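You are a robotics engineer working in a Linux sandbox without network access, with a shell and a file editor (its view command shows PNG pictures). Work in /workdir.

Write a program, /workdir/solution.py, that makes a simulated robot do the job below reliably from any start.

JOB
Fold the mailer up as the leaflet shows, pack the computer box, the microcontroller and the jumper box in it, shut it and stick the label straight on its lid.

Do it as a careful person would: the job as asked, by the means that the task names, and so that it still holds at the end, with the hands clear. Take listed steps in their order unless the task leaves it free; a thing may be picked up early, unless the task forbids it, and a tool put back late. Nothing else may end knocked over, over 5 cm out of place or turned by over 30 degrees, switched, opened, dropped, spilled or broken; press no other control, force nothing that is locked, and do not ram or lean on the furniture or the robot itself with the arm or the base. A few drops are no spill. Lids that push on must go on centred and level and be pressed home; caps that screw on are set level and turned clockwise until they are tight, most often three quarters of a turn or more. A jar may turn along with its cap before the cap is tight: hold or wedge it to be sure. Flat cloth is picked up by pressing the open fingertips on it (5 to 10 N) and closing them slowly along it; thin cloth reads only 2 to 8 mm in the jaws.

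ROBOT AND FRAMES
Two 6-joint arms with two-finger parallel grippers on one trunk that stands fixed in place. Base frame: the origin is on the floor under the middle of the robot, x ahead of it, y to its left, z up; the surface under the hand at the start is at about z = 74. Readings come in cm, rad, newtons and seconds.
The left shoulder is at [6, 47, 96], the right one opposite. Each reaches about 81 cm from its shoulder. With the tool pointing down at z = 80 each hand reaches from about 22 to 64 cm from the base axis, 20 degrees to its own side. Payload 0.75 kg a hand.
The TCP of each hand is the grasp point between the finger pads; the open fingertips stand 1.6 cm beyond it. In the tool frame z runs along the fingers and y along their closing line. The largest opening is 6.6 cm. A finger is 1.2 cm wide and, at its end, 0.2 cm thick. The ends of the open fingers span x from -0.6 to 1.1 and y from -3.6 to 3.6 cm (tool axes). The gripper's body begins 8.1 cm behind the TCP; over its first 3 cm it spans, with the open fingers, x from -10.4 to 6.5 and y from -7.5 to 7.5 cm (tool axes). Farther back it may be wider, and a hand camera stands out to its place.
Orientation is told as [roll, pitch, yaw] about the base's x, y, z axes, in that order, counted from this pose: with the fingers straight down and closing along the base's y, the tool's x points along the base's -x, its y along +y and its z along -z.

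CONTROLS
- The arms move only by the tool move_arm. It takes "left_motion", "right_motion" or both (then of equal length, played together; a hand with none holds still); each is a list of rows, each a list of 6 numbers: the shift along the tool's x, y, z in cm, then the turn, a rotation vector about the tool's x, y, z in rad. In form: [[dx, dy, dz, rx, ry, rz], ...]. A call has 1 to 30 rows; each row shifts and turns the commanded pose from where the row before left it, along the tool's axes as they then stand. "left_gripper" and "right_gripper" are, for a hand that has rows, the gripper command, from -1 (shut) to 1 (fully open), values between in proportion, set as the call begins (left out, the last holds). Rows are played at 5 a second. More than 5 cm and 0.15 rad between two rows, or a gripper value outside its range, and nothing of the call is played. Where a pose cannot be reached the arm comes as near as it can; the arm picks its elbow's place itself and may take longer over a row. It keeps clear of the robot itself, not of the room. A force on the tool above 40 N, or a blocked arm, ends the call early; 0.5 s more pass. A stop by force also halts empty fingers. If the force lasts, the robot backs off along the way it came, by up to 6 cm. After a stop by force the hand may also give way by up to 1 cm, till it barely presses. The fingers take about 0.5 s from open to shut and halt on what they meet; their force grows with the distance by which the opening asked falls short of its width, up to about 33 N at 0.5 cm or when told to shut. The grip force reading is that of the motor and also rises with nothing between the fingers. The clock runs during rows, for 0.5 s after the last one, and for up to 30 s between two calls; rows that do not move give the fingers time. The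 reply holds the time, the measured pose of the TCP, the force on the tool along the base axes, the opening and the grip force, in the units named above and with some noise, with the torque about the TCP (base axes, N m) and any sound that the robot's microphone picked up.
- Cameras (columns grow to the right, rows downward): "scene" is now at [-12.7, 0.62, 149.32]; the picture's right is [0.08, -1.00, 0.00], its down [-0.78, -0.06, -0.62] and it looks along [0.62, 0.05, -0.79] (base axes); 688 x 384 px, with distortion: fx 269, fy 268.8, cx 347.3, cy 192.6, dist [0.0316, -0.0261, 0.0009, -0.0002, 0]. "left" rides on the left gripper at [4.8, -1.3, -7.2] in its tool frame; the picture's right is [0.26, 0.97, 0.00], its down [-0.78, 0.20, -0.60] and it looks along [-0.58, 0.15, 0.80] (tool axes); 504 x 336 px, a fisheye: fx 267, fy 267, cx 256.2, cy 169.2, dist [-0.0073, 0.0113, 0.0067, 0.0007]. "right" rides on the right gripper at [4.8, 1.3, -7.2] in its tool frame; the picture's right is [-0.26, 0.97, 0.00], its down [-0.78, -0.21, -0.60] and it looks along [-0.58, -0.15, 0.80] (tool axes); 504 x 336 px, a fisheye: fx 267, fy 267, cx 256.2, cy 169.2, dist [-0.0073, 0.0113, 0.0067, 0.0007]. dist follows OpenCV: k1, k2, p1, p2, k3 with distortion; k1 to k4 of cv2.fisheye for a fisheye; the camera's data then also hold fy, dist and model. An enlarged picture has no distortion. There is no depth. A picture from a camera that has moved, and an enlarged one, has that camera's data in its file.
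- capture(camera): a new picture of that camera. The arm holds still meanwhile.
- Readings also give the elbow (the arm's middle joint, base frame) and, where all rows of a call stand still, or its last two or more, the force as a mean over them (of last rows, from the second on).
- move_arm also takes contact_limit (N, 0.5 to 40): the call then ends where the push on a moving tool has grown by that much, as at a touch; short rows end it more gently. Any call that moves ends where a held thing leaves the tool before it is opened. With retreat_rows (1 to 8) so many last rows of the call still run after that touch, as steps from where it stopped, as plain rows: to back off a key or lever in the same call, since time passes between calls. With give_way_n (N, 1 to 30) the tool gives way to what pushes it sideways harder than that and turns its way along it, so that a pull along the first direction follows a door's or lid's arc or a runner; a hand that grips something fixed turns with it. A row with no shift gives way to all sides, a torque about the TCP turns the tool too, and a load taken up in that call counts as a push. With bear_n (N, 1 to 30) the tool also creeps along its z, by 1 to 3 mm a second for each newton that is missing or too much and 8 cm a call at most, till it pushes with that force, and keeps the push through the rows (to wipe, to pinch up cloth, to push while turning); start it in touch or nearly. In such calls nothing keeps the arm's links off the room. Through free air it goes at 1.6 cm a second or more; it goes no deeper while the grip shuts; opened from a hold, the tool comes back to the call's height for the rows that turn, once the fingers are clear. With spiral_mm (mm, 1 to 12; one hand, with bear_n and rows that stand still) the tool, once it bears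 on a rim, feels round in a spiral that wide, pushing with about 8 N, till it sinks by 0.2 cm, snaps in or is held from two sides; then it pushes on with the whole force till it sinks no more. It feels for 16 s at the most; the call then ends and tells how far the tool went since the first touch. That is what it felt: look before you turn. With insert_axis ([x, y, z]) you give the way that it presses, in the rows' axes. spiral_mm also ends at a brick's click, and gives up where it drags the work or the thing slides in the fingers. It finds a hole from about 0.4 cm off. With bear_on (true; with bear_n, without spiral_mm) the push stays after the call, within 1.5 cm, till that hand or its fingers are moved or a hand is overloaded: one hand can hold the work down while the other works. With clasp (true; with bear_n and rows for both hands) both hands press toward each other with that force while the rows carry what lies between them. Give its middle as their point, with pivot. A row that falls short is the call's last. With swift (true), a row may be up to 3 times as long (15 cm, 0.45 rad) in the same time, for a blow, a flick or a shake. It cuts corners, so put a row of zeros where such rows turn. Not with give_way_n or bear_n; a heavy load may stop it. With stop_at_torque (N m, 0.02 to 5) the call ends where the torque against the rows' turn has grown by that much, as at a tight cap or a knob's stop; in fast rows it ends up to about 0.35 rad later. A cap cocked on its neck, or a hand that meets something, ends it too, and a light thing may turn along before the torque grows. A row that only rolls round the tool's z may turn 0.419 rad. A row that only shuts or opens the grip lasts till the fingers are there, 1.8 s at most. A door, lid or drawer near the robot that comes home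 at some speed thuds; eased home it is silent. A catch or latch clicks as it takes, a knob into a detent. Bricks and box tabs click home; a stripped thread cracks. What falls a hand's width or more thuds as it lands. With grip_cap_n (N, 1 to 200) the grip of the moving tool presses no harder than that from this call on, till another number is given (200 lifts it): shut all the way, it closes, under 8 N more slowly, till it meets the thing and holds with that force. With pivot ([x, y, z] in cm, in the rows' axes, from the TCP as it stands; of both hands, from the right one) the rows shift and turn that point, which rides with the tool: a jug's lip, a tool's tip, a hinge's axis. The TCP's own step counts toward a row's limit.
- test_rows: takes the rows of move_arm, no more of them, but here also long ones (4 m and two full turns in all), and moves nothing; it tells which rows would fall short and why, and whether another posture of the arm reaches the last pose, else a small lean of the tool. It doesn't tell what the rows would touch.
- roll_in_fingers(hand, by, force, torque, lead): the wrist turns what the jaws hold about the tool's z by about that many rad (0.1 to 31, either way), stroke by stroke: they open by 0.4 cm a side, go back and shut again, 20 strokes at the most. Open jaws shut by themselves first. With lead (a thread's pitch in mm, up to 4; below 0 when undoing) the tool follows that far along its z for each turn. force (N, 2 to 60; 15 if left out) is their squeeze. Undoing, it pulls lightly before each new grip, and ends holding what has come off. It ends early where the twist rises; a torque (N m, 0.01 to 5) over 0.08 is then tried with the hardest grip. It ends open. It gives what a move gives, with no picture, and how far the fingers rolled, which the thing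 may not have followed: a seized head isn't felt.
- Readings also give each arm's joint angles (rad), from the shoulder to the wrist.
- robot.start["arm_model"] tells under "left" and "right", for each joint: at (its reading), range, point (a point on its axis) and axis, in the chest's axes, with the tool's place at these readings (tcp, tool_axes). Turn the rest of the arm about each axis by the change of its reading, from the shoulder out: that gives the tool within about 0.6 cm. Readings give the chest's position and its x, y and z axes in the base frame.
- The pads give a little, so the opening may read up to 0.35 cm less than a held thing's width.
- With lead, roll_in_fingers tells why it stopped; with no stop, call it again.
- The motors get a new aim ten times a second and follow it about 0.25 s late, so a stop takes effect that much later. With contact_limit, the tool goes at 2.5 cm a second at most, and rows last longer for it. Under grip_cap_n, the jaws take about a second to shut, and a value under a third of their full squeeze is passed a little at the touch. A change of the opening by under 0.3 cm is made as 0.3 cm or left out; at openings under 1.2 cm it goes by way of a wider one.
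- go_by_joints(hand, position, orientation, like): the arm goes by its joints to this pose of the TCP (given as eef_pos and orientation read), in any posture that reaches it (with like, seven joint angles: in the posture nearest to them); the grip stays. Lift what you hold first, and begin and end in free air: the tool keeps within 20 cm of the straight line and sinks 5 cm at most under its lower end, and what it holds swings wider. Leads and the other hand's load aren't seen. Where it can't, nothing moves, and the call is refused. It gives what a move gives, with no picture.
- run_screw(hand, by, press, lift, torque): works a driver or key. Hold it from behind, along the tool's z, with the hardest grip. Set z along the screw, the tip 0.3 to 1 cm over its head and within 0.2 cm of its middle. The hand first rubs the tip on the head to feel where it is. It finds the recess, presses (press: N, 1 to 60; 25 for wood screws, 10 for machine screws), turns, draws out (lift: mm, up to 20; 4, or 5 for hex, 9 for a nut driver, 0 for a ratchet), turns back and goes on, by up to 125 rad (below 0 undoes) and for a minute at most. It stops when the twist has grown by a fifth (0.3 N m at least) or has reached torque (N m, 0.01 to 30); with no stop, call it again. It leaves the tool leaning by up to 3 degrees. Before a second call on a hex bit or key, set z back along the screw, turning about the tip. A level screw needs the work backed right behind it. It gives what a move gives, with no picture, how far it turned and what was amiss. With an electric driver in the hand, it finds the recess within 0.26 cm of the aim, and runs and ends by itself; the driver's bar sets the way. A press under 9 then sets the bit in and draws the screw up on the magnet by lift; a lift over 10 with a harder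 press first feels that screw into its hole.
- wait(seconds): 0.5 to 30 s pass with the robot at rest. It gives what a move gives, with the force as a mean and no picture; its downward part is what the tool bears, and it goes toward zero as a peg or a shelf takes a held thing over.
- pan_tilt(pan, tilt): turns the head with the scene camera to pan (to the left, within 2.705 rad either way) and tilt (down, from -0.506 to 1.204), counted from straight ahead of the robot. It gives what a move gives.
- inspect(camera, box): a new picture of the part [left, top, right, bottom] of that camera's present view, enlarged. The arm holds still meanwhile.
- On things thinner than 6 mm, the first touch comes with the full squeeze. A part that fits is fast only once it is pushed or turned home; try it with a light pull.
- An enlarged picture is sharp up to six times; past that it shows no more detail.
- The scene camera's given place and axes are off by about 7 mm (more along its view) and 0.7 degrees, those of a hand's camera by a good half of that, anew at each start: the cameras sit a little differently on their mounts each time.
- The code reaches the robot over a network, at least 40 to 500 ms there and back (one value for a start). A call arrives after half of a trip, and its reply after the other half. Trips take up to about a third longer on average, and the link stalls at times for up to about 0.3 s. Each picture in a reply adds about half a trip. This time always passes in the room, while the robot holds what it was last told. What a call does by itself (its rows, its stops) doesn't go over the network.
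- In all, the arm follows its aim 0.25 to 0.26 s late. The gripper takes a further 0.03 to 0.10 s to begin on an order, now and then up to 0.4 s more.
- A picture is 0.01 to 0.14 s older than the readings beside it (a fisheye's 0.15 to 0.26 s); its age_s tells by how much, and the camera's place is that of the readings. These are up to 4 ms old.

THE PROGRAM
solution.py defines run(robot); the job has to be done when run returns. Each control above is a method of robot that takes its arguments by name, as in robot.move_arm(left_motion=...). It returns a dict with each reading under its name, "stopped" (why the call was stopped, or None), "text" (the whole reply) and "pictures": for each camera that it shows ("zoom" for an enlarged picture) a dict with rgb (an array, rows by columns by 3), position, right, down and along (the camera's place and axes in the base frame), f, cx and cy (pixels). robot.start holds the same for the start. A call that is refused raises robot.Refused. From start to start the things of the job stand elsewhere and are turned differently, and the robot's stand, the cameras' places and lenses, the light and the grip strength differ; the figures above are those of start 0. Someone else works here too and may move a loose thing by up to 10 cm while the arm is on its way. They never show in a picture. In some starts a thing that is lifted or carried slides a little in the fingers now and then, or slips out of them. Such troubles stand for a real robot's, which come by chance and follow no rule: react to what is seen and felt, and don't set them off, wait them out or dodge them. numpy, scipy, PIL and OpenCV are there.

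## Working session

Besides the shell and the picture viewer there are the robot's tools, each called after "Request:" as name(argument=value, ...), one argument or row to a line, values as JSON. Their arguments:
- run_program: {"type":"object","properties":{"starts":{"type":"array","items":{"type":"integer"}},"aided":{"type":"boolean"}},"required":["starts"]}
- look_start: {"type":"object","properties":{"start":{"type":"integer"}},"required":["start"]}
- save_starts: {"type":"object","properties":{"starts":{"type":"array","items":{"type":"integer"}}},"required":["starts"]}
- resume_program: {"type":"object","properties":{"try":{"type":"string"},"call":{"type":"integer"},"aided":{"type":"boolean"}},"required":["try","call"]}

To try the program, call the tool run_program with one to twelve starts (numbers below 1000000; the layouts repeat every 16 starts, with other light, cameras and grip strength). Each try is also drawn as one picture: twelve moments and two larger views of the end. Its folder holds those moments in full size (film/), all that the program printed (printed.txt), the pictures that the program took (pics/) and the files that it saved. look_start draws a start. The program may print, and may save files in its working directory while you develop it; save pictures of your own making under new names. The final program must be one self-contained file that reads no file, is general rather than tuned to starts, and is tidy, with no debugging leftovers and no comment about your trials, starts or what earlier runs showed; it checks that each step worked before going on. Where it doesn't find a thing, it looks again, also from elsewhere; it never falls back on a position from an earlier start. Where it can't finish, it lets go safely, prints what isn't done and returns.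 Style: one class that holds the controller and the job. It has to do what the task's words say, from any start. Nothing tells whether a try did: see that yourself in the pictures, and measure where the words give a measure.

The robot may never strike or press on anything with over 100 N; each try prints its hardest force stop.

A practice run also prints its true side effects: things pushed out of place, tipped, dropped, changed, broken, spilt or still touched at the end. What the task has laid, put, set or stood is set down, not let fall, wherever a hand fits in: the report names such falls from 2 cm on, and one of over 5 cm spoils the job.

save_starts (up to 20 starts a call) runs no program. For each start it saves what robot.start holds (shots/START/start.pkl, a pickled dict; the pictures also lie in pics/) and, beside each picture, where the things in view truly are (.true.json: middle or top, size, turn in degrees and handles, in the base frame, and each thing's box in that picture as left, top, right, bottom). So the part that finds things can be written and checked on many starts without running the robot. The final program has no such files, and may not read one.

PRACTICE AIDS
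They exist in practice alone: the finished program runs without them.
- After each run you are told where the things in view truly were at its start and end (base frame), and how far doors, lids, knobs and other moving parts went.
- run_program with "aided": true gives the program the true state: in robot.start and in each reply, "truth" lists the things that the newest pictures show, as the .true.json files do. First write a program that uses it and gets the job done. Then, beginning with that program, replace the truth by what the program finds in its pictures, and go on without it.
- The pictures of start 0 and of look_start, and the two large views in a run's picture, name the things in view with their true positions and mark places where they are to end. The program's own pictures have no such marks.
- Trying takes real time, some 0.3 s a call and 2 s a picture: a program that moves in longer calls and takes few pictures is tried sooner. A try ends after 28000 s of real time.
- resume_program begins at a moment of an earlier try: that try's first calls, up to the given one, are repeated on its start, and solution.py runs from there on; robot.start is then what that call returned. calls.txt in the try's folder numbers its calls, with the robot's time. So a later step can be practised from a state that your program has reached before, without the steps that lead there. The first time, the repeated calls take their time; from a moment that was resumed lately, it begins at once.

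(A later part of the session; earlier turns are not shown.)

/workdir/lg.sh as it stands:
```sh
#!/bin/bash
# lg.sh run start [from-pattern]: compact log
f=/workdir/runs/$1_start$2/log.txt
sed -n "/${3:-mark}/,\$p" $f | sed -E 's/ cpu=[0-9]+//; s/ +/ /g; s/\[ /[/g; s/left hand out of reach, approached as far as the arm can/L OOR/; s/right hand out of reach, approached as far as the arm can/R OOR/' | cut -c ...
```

```bash
cd /workdir; tail -12 runs/080_start19/log.txt | cut -c1-200;  for s in 19 26 29 30 23 18 24 20 22 31 16 27; do echo "#### $s"; ./lg.sh 080 $s mark 230 | grep -E "NOTE|setback:|BAD|Not done|job is done|limit|\] roll_side" | cut -c1-180; done
```

```text
    ~~~~~~~~~~~^^^^^^^^^^
  File "solution.py", line 946, in locate
    place, angles, share = self.fit_mailer(view, doubtful or {})
                           ~~~~~~~~~~~~~~~^^^^^^^^^^^^^^^^^^^^^^
  File "solution.py", line 1797, in fit_mailer
    t0=time.process_time(); place,angles,share=super().fit_mailer(cam,doubtful); tp,ta=s.true_state()
                                               ~~~~~~~~~~~~~~~~~~^^^^^^^^^^^^^^
  File "solution.py", line 914, in fit_mailer
    tall = ['lid'] * (angles.get('lid', 0) < 30) if self.is_locked(LEFT) and self.is_locked(RIGHT) else upright[:1]
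           ~~~~~~~~^~~~~~~~~~~~~~~~~~~~~~~~~~~~~
TypeError: can't multiply sequence by non-int of type 'numpy.bool'

#### 19
 NOTE 274 roll_side:1272<lock_side:1636 ['heard: click, click']
 [246-277] roll_side 1 M [33.4, 2.5] -6.0 {'Louter': 90, 'Lwall top': 82, 'Linner': 98, 'Lback ear': 90}
 NOTE 391 roll_side:1272<lock_side:1636 ['heard: click, click']
 [349-394] roll_side -1 M [34.0, 4.7] -4.0 {'Rinner': 98, 'Rwall top': 82, 'Router': 90, 'Rfront ear': 90, 'front': 90}
#### 26
 NOTE 115 travel:518<raise_wall:1126 ["L OOR: row 11 (row 11: the arm can't take that pose from this posture; short by 0.8 cm and 0.035 rad)"]
setback: the left hand cannot reach [54.9 31.2 94. ]
 NOTE 278 roll_side:1272<lock_side:1636 ['heard: click, click']
 [262-281] roll_side 1 M [34.2, 8.8] -8.0 {'Linner': 98, 'Lwall top': 82, 'Louter': 90, 'Lfront ear': 90, 'Lback ear': 90}
 NOTE 286 travel:518<park:538 ["L OOR: row 12 (row 12: the arm can't take that pose from this posture; short by 0.5 cm and 0.052 rad)"]
 NOTE 371 set_grip:367<roll_side:1269 ['heard: click, click']
 [347-376] roll_side -1 M [34.7, 9.1] -6.0 {'Router': 90, 'Rwall top': 81, 'Rinner': 98, 'front': 89, 'Rfront ear': 90}
#### 29
 NOTE 252 roll_side:1273<lock_side:1636 ['heard: click, click']
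 [234-254] roll_side 1 M [34.2, 8.1] -5.0 {'Linner': 99, 'Lwall top': 80, 'Louter': 90, 'Lfront ear': 90, 'Lback ear': 90}
 NOTE 339 glide:363<roll_side:1267 ['stopped in row 3 (right hand): the held thing left the tool; the commanded pose is now the measured one']
 NOTE 347 set_grip:367<roll_side:1269 ['heard: click, click']
 [326-352] roll_side -1 M [34.6, 11.3] 0.0 {'Rinner': 98, 'Rwall top': 81, 'Router': 90, 'front': 89}
#### 30
 NOTE 257 roll_side:1272<lock_side:1636 ['heard: click, click']
 [241-260] roll_side 1 M [32.8, 12.0] -1.0 {'Linner': 98, 'Lwall top': 81, 'Lback ear': 90, 'Louter': 90, 'Lfront ear': 90}
 NOTE 355 roll_side:1272<lock_side:1636 ['heard: click, click']
 [329-358] roll_side -1 M [33.4, 13.1] -2.0 {'Rinner': 99, 'Rwall top': 80, 'Router': 90, 'Rfront ear': 90}
#### 23
 NOTE 264 roll_side:1272<lock_side:1636 ['heard: click, click']
 [244-267] roll_side 1 M [34.1, 7.7] -8.0 {'Lback ear': 90, 'Linner': 99, 'Lwall top': 80, 'Louter': 90, 'Lfront ear': 90}
 NOTE 378 roll_side:1272<lock_side:1636 ['heard: click, click']
 [338-381] roll_side -1 M [34.8, 10.9] -4.0 {'Rfront ear': 90, 'Router': 90, 'Rwall top': 81, 'Rinner': 98}
#### 18
 NOTE 263 roll_side:1273<lock_side:1636 ['heard: click, click']
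 [245-265] roll_side 1 M [33.4, 8.9] -4.0 {'Louter': 90, 'Lwall top': 80, 'Linner': 99, 'Lback ear': 90, 'Lfront ear': 90}
 NOTE 369 set_grip:367<roll_side:1269 ['heard: click, click']
 [339-374] roll_side -1 M [34.0, 10.4] -2.0 {'Rwall top': 80, 'Rinner': 99, 'Router': 90, 'front': 89}
#### 24
setback: a side panel did not come up
 NOTE 302 roll_side:1272<lock_side:1636 ['heard: click, click']
 [278-305] roll_side 1 M [34.0, -2.4] -10.0 {'Linner': 99, 'Lwall top': 81, 'Louter': 90, 'Lback ear': 90, 'Lfront ear': 90}
 NOTE 414 set_grip:367<roll_side:1269 ['heard: click, click']
 NOTE 416 roll_side:1272<lock_side:1636 ['stopped in row 7 (right hand): the force on the tool passed its limit at 40 N (the readings are from after the stop); the commanded pose i
 [378-419] roll_side -1 M [34.2, 0.5] -3.0 {'Router': 90, 'Rwall top': 80, 'Rinner': 99, 'front': 89}
#### 20
 NOTE 132 travel:518<raise_wall:1126 ["L OOR: row 11 (row 11: the arm can't take that pose from this posture; short by 1.0 cm and 0.052 rad)"]
setback: the left hand cannot reach [54. 30.9 93.2]
 NOTE 146 travel:518<raise_wall:1126 ["L OOR: row 11 (row 11: the arm can't take that pose from this posture; short by 0.9 cm and 0.052 rad)"]
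setback: the left hand cannot reach [53.8 30.5 93.2]
setback: the fingers missed an ear
 NOTE 364 roll_side:1272<lock_side:1636 ['heard: click, click']
 [342-367] roll_side 1 M [33.9, 8.2] -5.0 {'Linner': 98, 'Lwall top': 81, 'Louter': 90, 'Lfront ear': 90, 'Lback ear': 90}
 NOTE 463 roll_side:1273<lock_side:1636 ['heard: click, click']
 [438-465] roll_side -1 M [34.7, 10.1] -4.0 {'Router': 90, 'Rwall top': 80, 'Rinner': 100, 'Rfront ear': 90}
#### 22
 BAD angle earFL
 NOTE 279 set_grip:367<roll_side:1269 ['heard: click, click']
 [255-284] roll_side 1 M [32.6, 2.4] -5.0 {'Lfront ear': 90, 'Linner': 98, 'Lwall top': 81, 'Louter': 90, 'Lback ear': 90}
 NOTE 387 set_grip:367<roll_side:1269 ['heard: click, click']
 [353-392] roll_side -1 M [33.7, 6.3] -3.0 {'Rwall top': 80, 'Rinner': 99, 'Router': 90, 'Rfront ear': 90, 'front': 89}
#### 31
setback: the jumper box is not in the hand
 NOTE 128 travel:518<raise_wall:1126 ["L OOR: row 11 (row 11: the arm can't take that pose from this posture; short by 2.2 cm and 0.105 rad)"]
setback: the fingers missed an ear
 NOTE 180 travel:518<raise_wall:1126 ["L OOR: row 11 (row 11: the arm can't take that pose from this posture; short by 0.9 cm and 0.052 rad)"]
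 NOTE 332 roll_side:1272<lock_side:1636 ['heard: click, click']
 [308-335] roll_side 1 M [33.7, 2.6] -6.0 {'Lback ear': 90, 'Lwall top': 81, 'Louter': 90, 'Linner': 98, 'Lfront ear': 90}
 NOTE 449 roll_side:1272<lock_side:1636 ['heard: click, click']
 [413-452] roll_side -1 M [34.9, 6.8] -5.0 {'Rinner': 97, 'Rwall top': 82, 'Router': 90, 'Rfront ear': 90}
#### 16
 BAD thing [58.1, 10.3, 74.8] -116.0 0
setback: the jumper box is no longer where it was
 NOTE 86 slide_mailer:1034<settle:1073 ['stopped in row 6 (right hand): the force on the tool passed its limit at 40 N (the readings are from after the stop); the commanded pose is
 NOTE 100 slide_mailer:1041<settle:1073 ['stopped in row 3 (right hand): the force on the tool passed its limit at 40 N (the readings are from after the stop); the commanded pose i
 NOTE 310 roll_side:1272<lock_side:1636 ['heard: click, click']
 [282-313] roll_side 1 M [33.7, -1.7] -7.0 {'Lwall top': 81, 'Louter': 90, 'Linner': 99, 'Lfront ear': 90}
 NOTE 413 roll_side:1272<lock_side:1636 ['heard: click, click']
 [386-416] roll_side -1 M [32.8, 3.8] -7.0 {'Rinner': 98, 'Rwall top': 82, 'Router': 90, 'Rfront ear': 90}
#### 27
 NOTE 267 roll_side:1273<lock_side:1636 ['heard: click, click']
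 [246-269] roll_side 1 M [33.0, 7.5] -3.0 {'Linner': 99, 'Lwall top': 80, 'Lback ear': 90, 'Louter': 90, 'Lfront ear': 90}
 NOTE 372 roll_side:1272<lock_side:1636 ['heard: click, click', 'stopped in row 7 (right hand): the force on the tool passed its limit at 40 N (the readings are from after the stop
 [340-375] roll_side -1 M [33.8, 9.3] -2.0 {'Rwall top': 80, 'Rinner': 99, 'front': 89}
```

```bash
cd /workdir && ls && wc -l src/*.py && grep -n "angles.get('lid'" src/*.py
```

```text
an1.py
an2.py
an3.py
an4.py
an5.py
an6.py
an7.py
an8.py
an9.py
build.py
chk.py
dev.py
dev_old.py
e1.py
ed.py
exp.py
fake.py
lg.sh
lib0.py
load.py
log.txt
lr.sh
mont.py
off1.py
pics
pp.py
runs
seen.py
shots
solution.py
src
src_077
src_078
src_079
start0
t1.py
t10.py
t11.py
t12.py
t13.py
t14.py
t15.py
t16.py
t17.py
t18.py
t19.py
t2.py
t20.py
t21.py
t22.py
t23.py
t24.py
t25.py
t26.py
t27.py
t28.py
t29.py
t3.py
t30.py
t31.py
t32.py
t33.py
t34.py
t35.py
t36.py
t37.py
t38.py
t4.py
t40.py
t41.py
t42.py
t43.py
t44.py
t5.py
t6.py
t7.py
t8.py
t9.py
tmp
top.py
vis0.py
  183 src/a_head.py
  234 src/b_arm.py
  146 src/b_room.py
  222 src/c_see.py
  168 src/d_survey.py
  120 src/e_place.py
  217 src/f_fold.py
   66 src/g_pack.py
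  110 src/h_shut.py
   72 src/i_label.py
  169 src/j_job.py
    4 src/z_run.py
 1711 total
src/d_survey.py:129:        tall = ['lid'] * (angles.get('lid', 0) < 30) if self.is_locked(LEFT) and self.is_locked(RIGHT) else upright[:1]
src/e_place.py:117:            if self.angles.get(('wall', FRONT), 0) > 55 and self.angles.get('lid', 0) < 30:
src/h_shut.py:71:        first = self.angles.get('lid', 0)
```

```bash
cd /workdir && cat src/a_head.py src/b_arm.py
```

```text
"""Fold a mailer, pack three boxes in it, shut it and label it.

Lengths are in cm, angles in degrees unless they are joint angles. The mailer's frame has its origin on the table under
the middle of the base, x toward the lid and y to the left. A hand is named by its side: +1 is left, -1 is right.
"""
import itertools
import re

import cv2
import numpy as np
from scipy.ndimage import map_coordinates
from scipy.optimize import least_squares
from scipy.spatial.transform import Rotation

LEFT, RIGHT = 1, -1
BACK, FRONT = 1, -1
NAME = {LEFT: 'left', RIGHT: 'right'}
TABLE = 74.0
JOINTS = [0, 1, 3, 4, 5, 6]
DOWN = np.diag([-1.0, 1.0, -1.0])
TIP = np.array([0.25, 0.0, 1.6])
UP = np.array([0.0, 0.0, 1.0])
STIFFNESS = np.array([80.0, 190, 260, 130, 100, 50])
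HAND_PARTS = [((-3.2, -7.6, -10), (2, 7.6, -7.7)), ((2, -2.7, -9.6), (6.4, 2.7, -7.3)),
              ((-10.4, -2.6, -14), (-4, 2.6, -10)), ((-4, -2.6, -22), (2.5, 2.6, -10))]
DECK = (-50, -60, 77.2), (17.8, 60, 83.2)
HAND_ROOM = [(-10, 12.3, 8, 17.8), (-8, 8.5, 8, 25), (-7.5, 7.5, -25.3, -8), (-9.5, 10, -17, -8)]
MAT_LOAD = [(0, 1.2), (3.5, 3.2), (10.3, 7.2)]
TINTS = {'card': ((1, 0, -1), 0.13), 'computer box': ((-1, 0, 1), 0.09), 'microcontroller': ((0.7, -1.4, 0.7), 0.09),
         'jumper box': ((-0.35, 1.35, -1), 0.135), 'mat': ((-0.7, 1.4, -0.7), 0.08)}
GRID = np.stack(np.meshgrid(np.arange(-10, 85, 0.5), np.arange(-70, 70, 0.5), indexing='ij'), -1)
SIZES = {'computer box': (8.8, 5.7, 1.7), 'jumper box': (7.6, 4.0, 1.6), 'microcontroller': (6.2, 3.0, 1.6),
         'feeder': (12.0, 11.8, 7.5), 'label': (8.8, 4.4, 0.0)}
SLOTS = {'computer box': (0.4, 2.2, 0.3, 6), 'microcontroller': (0.4, -3.6, 0.3, -6), 'jumper box': (0.4, 1.8, 2.0, 0)}
ITEMS = list(SLOTS)
GRIP_HEIGHT = 0.6
LABEL_GRIP, LABEL_PLACE = (-1.3, -3.4, 15), (0.0, -2.05)

CARD = 0.3
RIM = 6.6
OVER_RIM = (-2.5, 0, 9.5)
HALF_OUTLINE = [(-11.97, 1.6), (-11.97, 8.5), (-11.65, 8.5), (-11.65, 11.4), (-10.3, 13.65), (-5.85, 13.65), (-5.6, 13.7),
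                (-5.6, 15.8), (-5.35, 15.8), (-5.2, 21.95), (-3.9, 21.95), (-3.9, 22.2), (-2.1, 22.2), (-2.1, 21.95),
                (2.1, 21.95), (2.1, 22.2), (3.9, 22.2), (3.9, 21.95), (5.2, 21.95), (5.35, 15.8), (5.6, 15.8), (5.6, 13.7),
                (5.85, 13.65), (10.3, 13.65), (11.65, 11.4), (11.65, 8.5), (11.97, 8.5), (12.2, 7.64), (12.8, 9.7),
                (14.6, 11.7), (17.0, 13.0), (20.2, 13.0), (22.8, 7.64), (23.0, 7.2), (27.5, 7.2), (28.6, 6.0), (28.6, 0.0)]
OUTLINE = np.array(HALF_OUTLINE + [(x, -y) for x, y in HALF_OUTLINE[::-1]])
FLUTED = {('wall', FRONT): [(-11.97, -8.3), (-11.97, 8.3)],
          **{('ear', FRONT, h): [(-11.65, 8.7 * h), (-11.65, 11.4 * h), (-10.3, 13.65 * h)] for h in NAME}}


def panel_tree():
    """For each panel of the blank: its parent, a point on its crease, the axis it folds about and its corners when flat."""
    def span(x0, x1, y0, y1):
        return [(x0, y0), (x1, y0), (x1, y1), (x0, y1)]

    tree = {'base': (None, (0, 0), (0, 0), span(-5.67, 5.67, -8.83, 8.83))}
    for end in (BACK, FRONT):
        tree['wall', end] = 'base', (5.67 * end, 0), (0, -end), span(5.67 * end, 11.97 * end, -8.5, 8.5)
    tree['lid'] = ('wall', BACK), (11.97, 0), (0, -1), span(11.97, 23.0, -7.64, 7.64)
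    tree['tuck'] = 'lid', (23.0, 0), (0, -1), [(23.0, -7.2), (27.5, -7.2), (28.6, -6.0), (28.6, 6.0), (27.5, 7.2), (23.0, 7.2)]
    for h in NAME:
        for end in (BACK, FRONT):
            ear = [(5.85, 8.5), (11.65, 8.5), (11.65, 11.4), (10.3, 13.65), (5.85, 13.65)]
            tree['ear', end, h] = ('wall', end), (0, 8.5 * h), (h, 0), [(x * end, y * h) for x, y in ear]
        tree['outer', h] = 'base', (0, 8.83 * h), (h, 0), span(-5.6, 5.6, 8.83 * h, 15.13 * h)
        tree['top', h] = ('outer', h), (0, 15.13 * h), (h, 0), span(-5.6, 5.6, 15.13 * h, 15.83 * h)
        tree['inner', h] = ('top', h), (0, 15.83 * h), (h, 0), span(-5.3, 5.3, 15.83 * h, 21.95 * h)
        wing = [(12.2, 7.64), (22.8, 7.64), (20.2, 13.0), (17.0, 13.0), (14.6, 11.7), (12.8, 9.7)]
        tree['wing', h] = 'lid', (0, 7.64 * h), (h, 0), [(x, y * h) for x, y in wing]
    return tree


PANELS = panel_tree()


def vec(*values):
    return np.array(values, float)


def unit(v):
    return np.asarray(v, float) / np.linalg.norm(v)


def rot(v):
    return cv2.Rodrigues(np.asarray(v, float))[0]


def rotvec(R):
    return cv2.Rodrigues(np.asarray(R, float))[0].ravel() if np.trace(R) > -0.9 else Rotation.from_matrix(R).as_rotvec()


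def about(axis, degrees):
    return rot(np.eye(3)['xyz'.index(axis)] * np.radians(degrees))


def sind(degrees):
    return np.sin(np.radians(degrees))


def cosd(degrees):
    return np.cos(np.radians(degrees))


def lean(azimuth, tilt, roll=0):
    """Tool axes with the fingers leaning toward an azimuth. At roll 0 they close level, the camera on the lower side."""
    return about('z', azimuth) @ about('y', -tilt) @ DOWN @ about('z', roll)


def folded(panel, points, angles):
    """Where points of a panel, given as on the flat blank with their height over it, lie when the creases have these angles."""
    points = np.array(points, float)
    while panel != 'base':
        parent, hinge, axis, _ = PANELS[panel]
        hinge = vec(*hinge, CARD / 2)
        points = (points - hinge) @ rot(vec(*axis, 0) * np.radians(angles.get(panel, 0))).T + hinge
        panel = parent
    return points


def slabs(angles):
    """The corners of every panel, under and upper face, in the mailer's frame."""
    return [folded(panel, [(x, y, z) for x, y in PANELS[panel][3] for z in (0, CARD)], angles) for panel in PANELS]


def corners(name, pose):
    """The corners of a thing whose underside's middle lies at a pose (x, y, z, yaw), those of its underside first."""
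    box = np.array([(x, y, z) for z in (0, 2) for x, y in ((1, 1), (-1, 1), (-1, -1), (1, -1))]) * SIZES[name] / 2
    return box @ about('z', pose[3]).T + pose[:3]


def project(cam, points):
    X = (np.atleast_2d(points) - cam['position']) @ cam['axes']
    if cam['fisheye']:
        r = np.hypot(X[:, 0], X[:, 1]) + 1e-9
        t = np.arctan2(r, X[:, 2])
        xy = X[:, :2] * (t * np.polyval([*cam['dist'][::-1], 1], t * t) / r)[:, None]
    else:
        k1, k2, p1, p2, k3 = cam['dist']
        x, y = (X[:, :2] / np.maximum(X[:, 2:], 1e-3)).T
        r = np.minimum(x * x + y * y, 3)
        g = 1 + r * (k1 + r * (k2 + r * k3))
        xy = np.c_[x * g + 2 * p1 * x * y + p2 * (r + 2 * x * x), y * g + p1 * (r + 2 * y * y) + 2 * p2 * x * y]
    return xy * cam['focus'] + cam['centre']


def shifted(cam, change, pivot=None):
    """The camera, turned about a pivot (itself by default) by change[3:] and shifted by change[:3]."""
    R = rot(change[3:6])
    pivot = cam['position'] if pivot is None else pivot
    return dict(cam, position=pivot + R @ (cam['position'] - pivot) + change[:3], axes=R @ cam['axes'])


def sample(image, pixels):
    return map_coordinates(image, [pixels[..., 1], pixels[..., 0]], order=1, mode='nearest')


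class Setback(Exception):
    """A step that did not work out."""


class MailerJob:
    def __init__(self, robot):
        self.robot = robot
        self.reading = dict(robot.start)
        self.chain = {h: self.read_chain(h) for h in NAME}
        self.offset = {h: np.zeros(6) for h in NAME}
        self.mount = {h: np.zeros(6) for h in NAME}
        self.scene_error = np.zeros(6)
        self.play = {h: np.zeros(6) for h in NAME}
        self.command, self.goal = {}, {}
        for h in NAME:
            self.resync(h)
        self.scene = None
        self.place, self.work_place, self.clear_of_feeder = vec(0, 0, 0), None, None
        self.angles = {}
        self.things = {}
        self.packed = set()
        self.table = {}
        self.strip = -99, 99, 75
        self.card_levels = None
        self.label_grip = vec(*LABEL_GRIP)
        self.clicks = 0

    # ---- arms ----

    def call(self, control, **arguments):
        reply = getattr(self.robot, control)(**arguments)
        self.reading.update(reply)
        self.clicks += sum(line.count('click') for line in reply.get('text', '').splitlines() if line.startswith('heard'))
        return reply

    def read_chain(self, h):
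        model, chest = self.reading['arm_model'][NAME[h]], vec(*self.reading['chest position'])
        u, _, w = np.linalg.svd(np.array(model['tool_axes']).T)
        return dict(at=np.array(model['at'])[JOINTS], range=np.array(model['range'])[JOINTS], tcp=model['tcp'] + chest,
                    point=np.array(model['point'])[JOINTS] + chest, axis=[unit(model['axis'][j]) for j in JOINTS], R=u @ w)

    def forward(self, h, q):
        """TCP, tool axes, joint places and joint axes at these joint angles."""
        chain, R, t, places, axes = self.chain[h], np.eye(3), np.zeros(3), np.empty((6, 3)), np.empty((6, 3))
        for j in range(6):
            places[j], axes[j] = R @ chain['point'][j] + t, R @ chain['axis'][j]
            R = R @ rot(chain['axis'][j] * (q[j] - chain['at'][j]))
            t = places[j] - R @ chain['point'][j]
        return R @ chain['tcp'] + t, R @ chain['R'], places, axes

    def inverse(self, h, p, R, q):
        """The joint angles near q that bring the tool to a pose, or None."""
        low, high = (self.chain[h]['range'] + self.offset[h][:, None] + [0.04, -0.04]).T
        for _ in range(60):
            here, axes_here, places, axes = self.forward(h, q)
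            miss = np.r_[p - here, 20 * rotvec(R @ axes_here.T)]
            if miss @ miss < 1e-4:
                break
            J = np.r_[np.cross(axes, here - places).T, 20 * axes.T]
            step = np.linalg.solve(J.T @ J + 0.3 * np.eye(6), J.T @ miss)
            q = np.clip(q + step * min(1, 0.4 / np.abs(step).max()), low, high)
        return q if miss @ miss < 0.01 else None

    def posture(self, h, p, R, bend=1):
        """Joint angles for a pose, with the wrist bent the usual way (1) or the other (-1), or None."""
        chain = self.chain[h]
        wrist = p - 20 * R[:, 2] - chain['point'][1]
        if np.linalg.norm(wrist) > 59.5:
            return None
        q = vec(np.arctan2(-h * wrist[1], wrist[0]), 0.4, 1.6, 0, 1, 0)
        for _ in range(6):
            _, _, places, axes = self.forward(h, q)
            J = np.cross(axes[:3], places[4] - places[:3]).T
            q[:3] += np.clip(np.linalg.solve(J.T @ J + np.eye(3), J.T @ (p - 20 * R[:, 2] - places[4])), -0.5, 0.5)
        _, _, places, axes = self.forward(h, q)
        forearm = unit(places[4] - places[3])
        hinge = bend * np.cross(forearm, R[:, 2])
        q[3] = np.arctan2(np.cross(axes[4], hinge) @ axes[3], axes[4] @ hinge)
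        q[4] = bend * np.arccos(np.clip(forearm @ R[:, 2], -1, 1))
        _, now, _, axes = self.forward(h, q)
        q[5] = rotvec(R @ now.T) @ axes[5]
        return self.inverse(h, p, R, q)

    def joints(self, h):
        return np.array(self.reading[NAME[h] + '_joint angles'])[JOINTS] + self.offset[h]

    def pose(self, h):
        return self.forward(h, self.joints(h))[:2]

    def force(self, h):
        return vec(*self.reading[NAME[h] + '_contact_force'])

    def width(self, h):
        return self.reading[NAME[h] + '_grip_width']

    def resync(self, h, stopped_at=None):
        """Take the measured pose as the commanded one, as the robot does at a stop; the hand may have sagged since then."""
        turn = Rotation.from_euler('xyz', self.reading[NAME[h] + '_orientation']).as_matrix()
        sag = 0 if stopped_at is None else np.clip(self.forward(h, stopped_at)[0][2] - self.pose(h)[0][2], 0, 0.8)
        self.command[h] = vec(*self.reading[NAME[h] + '_eef_pos']) + sag * UP, turn @ DOWN
        self.goal[h] = self.joints(h), np.zeros(3)

    def anchor(self, h):
        """With the hand at rest in free air, work back from where it is to what it has been commanded."""
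        self.goal[h] = self.joints(h), np.zeros(3)
        self.command[h] = self.order(h, *self.goal[h])

    def order(self, h, q, push):
        """The pose to command so that the soft joints come to rest at q while the tool pushes with a force."""
        p, _, places, axes = self.forward(h, q)
        weight = np.zeros(6)
        for mass, middle, count in ((0.8, (places[1] + places[2]) / 2, 2), (0.85, (places[2] + places[4]) / 2, 3),
                                    (0.95, (places[4] + p) / 2, 6)):
            weight[:count] += mass * 0.0981 * (np.cross(middle - places[:count], [0, 0, -1]) * axes[:count]).sum(1)
        sag = weight * vec(0, 2.45, 2.55, 2.5, 12, 0)
        friction = vec(5.5, 0, 0, 3.3, 3, 5.5) + np.abs(weight) * vec(0, 1.68, 2.25, 0, 0, 0)
        load = np.cross(axes, p - places) @ push / 100
        return self.forward(h, q - self.offset[h] + (friction * self.play[h] - sag) / 1000 + load / STIFFNESS)[:2]

    @staticmethod
    def spot(point, R, push=(0, 0, 0), by=TIP):
        """A waypoint that brings the tool's point `by` to a point and pushes with a force."""
        return point - R @ by, R, vec(*push), by

    def way(self, point, R, push=(0, 0, 0), by=TIP):
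        """The same with point, axes and push in the mailer's frame."""
        turn = about('z', self.place[2])
        return self.spot(self.to_world(point), turn @ R, turn @ vec(*push), by)

    def goal_way(self, h, shift=0):
        """A waypoint where a hand was last sent, or beside that."""
        p, R, _, _ = self.forward(h, self.goal[h][0])
        return p + shift, R, np.zeros(3), TIP

    def to_world(self, points, place=None):
        x, y, yaw = self.place if place is None else place
        return np.asarray(points, float) @ about('z', yaw).T + (x, y, TABLE)

    def to_mailer(self, points):
        return (np.asarray(points, float) - (*self.place[:2], TABLE)) @ about('z', self.place[2])

    def tip(self, h, by=TIP):
        p, R = self.pose(h)
        return self.to_mailer(p + R @ by)

    def move(self, ways, speed=12, turn=0.6, rest=0, **options):
        """Lead the hands through their waypoints on straight lines; the hands keep step with each other."""
        ways = {h: w if isinstance(w, list) else [w] for h, w in ways.items()}
        paths = {h: [self.goal[h]] for h in ways}
        for i in range(max(map(len, ways.values()))):
            legs = {}
            for h, w in ways.items():
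                (p, R, _, _), (goal, axes, push, by) = self.forward(h, paths[h][-1][0]), w[min(i, len(w) - 1)]
                legs[h] = p + R @ by, goal + axes @ by, R, rotvec(R.T @ axes), paths[h][-1][1], push, by
            count = max(max(np.linalg.norm(b - a) / speed, np.linalg.norm(swing) / turn, np.linalg.norm(g - f) / 25)
                        for a, b, _, swing, f, g, _ in legs.values())
            count = max(1, int(np.ceil(5 * count - 0.05)))
            for h, (a, b, R, swing, f, g, by) in legs.items():
                for t in np.arange(1, count + 1) / count:
                    axes = R @ rot(swing * t)
                    q = self.inverse(h, a + (b - a) * t - axes @ by, axes, paths[h][-1][0])
                    if q is None:
                        raise Setback(f'the {NAME[h]} hand cannot reach {(a + (b - a) * t).round(1)}')
                    paths[h].append((q, f + (g - f) * t))
        return self.run_paths({h: path[1:] + path[-1:] * rest for h, path in paths.items()}, **options)

    def swing(self, targets, rest=0, **options):
        """Bring the hands through lists of joint angles in free air, every joint at an even pace."""
        paths = {h: [self.goal[h][0]] for h in targets}
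        for stage in zip(*targets.values()):
            count = 1
            for h, q in zip(targets, stage):
                poses = [self.forward(h, a) for a in np.linspace(paths[h][-1], q, 9)]
                count = max(count, np.abs(q - paths[h][-1]).max() / 0.2)
                for (p, R, _, _), (p2, R2, _, _) in zip(poses, poses[1:]):
                    count = max(count, 8 * np.linalg.norm(p2 - p) / 4.2, 8 * np.linalg.norm(rotvec(R.T @ R2)) / 0.14)
            for h, q in zip(targets, stage):
                paths[h] += list(np.linspace(paths[h][-1], q, int(np.ceil(count)) + 1)[1:])
        return self.run_paths({h: [(q, np.zeros(3)) for q in path[1:] + path[-1:] * rest] for h, path in paths.items()}, **options)

    def past_straight_wrist(self, h, ways):
        """Joint angles for waypoints that may lead close by the wrist's straight position, where its roll would whip round.

        There the wrist bends right through to the other side; the fingertip keeps to its way and the axes give a little."""
        start, plain = self.goal[h][0], [self.posture(h, p, R) for p, R, _, _ in ways]
        last = self.posture(h, *ways[-1][:2], -1)
        if all(q is not None for q in plain):
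            wrist = np.array([start] + plain)[:, 3:5]
            if last is None or wrist[:, 1].min() > 0.24 and np.abs(np.diff(wrist[:, 0])).max() < 1:
                return plain
        if last is None:
            raise Setback(f'the {NAME[h]} hand cannot reach {ways[-1][0].round(1)}')
        found = []
        for (p, R, _, by), guess in zip(ways, np.linspace(start, last, len(ways) + 1)[1:]):
            def misses(q):
                here, axes, _, _ = self.forward(h, q)
                return np.r_[here + axes @ by - p - R @ by, rotvec(R.T @ axes), 0.35 * (q[3] - guess[3])]

            found.append(least_squares(misses, guess, max_nfev=12).x)
        return found

    def glide(self, h, q, push, rows=3, rest=0, **options):
        """Go to joint angles and a push at an even pace."""
        (start, before), rows = self.goal[h], max(rows, int(np.abs(q - self.goal[h][0]).max() / 0.12) + 1)
        steps = [(start + (q - start) * t, before + (push - before) * t) for t in np.arange(1, rows + 1) / rows]
        return self.run_paths({h: steps + steps[-1:] * rest}, **options)

    def set_grip(self, h, width, cap=200, rows=5):
        """Open or shut the fingers while the hand stays as it is."""
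        self.run_paths({h: [self.goal[h]] * rows}, grip={h: width}, grip_cap_n=cap)

    def lean_on(self, pushes):
        """Let hands that touch something stay where they are and push with these forces (in the mailer's frame)."""
        turn = about('z', self.place[2])
        return self.run_paths({h: [(self.joints(h), self.goal[h][1] * (1 - t) + t * turn @ push) for t in (0.35, 0.7, 1, 1)]
                               for h, push in pushes.items()})

    def run_paths(self, paths, grip=None, carrying=False, **options):
        """Play lists of (joint angles, push) as rows. Returns whether they ran to their end."""
        for first in range(0, len(next(iter(paths.values()))), 30):
            arguments = {NAME[h] + '_gripper': float(np.clip(width / 3.3 - 1, -1, 1)) for h, width in (grip or {}).items()}
            for h, path in paths.items():
                rows, (p, R) = [], self.command[h]
                for q, push in path[first:first + 30]:
                    self.play[h] = np.clip(self.play[h] + (q - self.goal[h][0]) / 0.002, -1, 1)
                    self.goal[h] = q, push
                    target, axes = self.order(h, q, push)
                    shift, swing = R.T @ (target - p), rotvec(R.T @ axes)
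                    shift *= min(1, 4.9 / (np.linalg.norm(shift) + 1e-9))
                    swing *= min(1, 0.148 / (np.linalg.norm(swing) + 1e-9))
                    rows.append([*map(float, shift), *map(float, swing)])
                    p, R = p + R @ shift, R @ rot(swing)
                arguments[NAME[h] + '_motion'], self.command[h] = rows, (p, R)
            reply = self.call('move_arm', **arguments, **options)
            if reply['stopped']:
                holds = {h: self.goal[h] for h in NAME if h not in paths}
                done = first + int((re.findall(r'row (\d+)', reply['stopped']) or [1])[0]) - 1
                for h in NAME:
                    self.resync(h, paths[h][max(0, min(done, len(paths[h])) - 1)][0] if h in paths else holds[h][0])
                if carrying or 'left the tool' not in reply['stopped']:
                    return False
                paths = {h: path[min(done, len(path) - 1):] for h, path in paths.items()}
                count = len(next(iter(paths.values())))
                return self.run_paths({**paths, **{h: [goal] * count for h, goal in holds.items()}}, grip, **options)
            if 'out of reach' in reply['text']:
                for h in paths:
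                    self.anchor(h)
                return False
        return True

    def jump(self, h, p, R, bend=1):
        """Go by the robot's own joint motion, which can flip the wrist and makes the commanded pose exactly known."""
        q = self.posture(h, p, R, bend)
        if q is None:
            raise Setback(f'the {NAME[h]} hand cannot reach {p.round(1)}')
        p, R = self.forward(h, q - self.offset[h])[:2]
        self.call('go_by_joints', hand=NAME[h], position=p.tolist(), like=np.insert(q - self.offset[h], 2, 0).tolist(),
                  orientation=Rotation.from_matrix(R @ DOWN).as_euler('xyz').tolist())
        self.resync(h)
        self.command[h] = p, R
```

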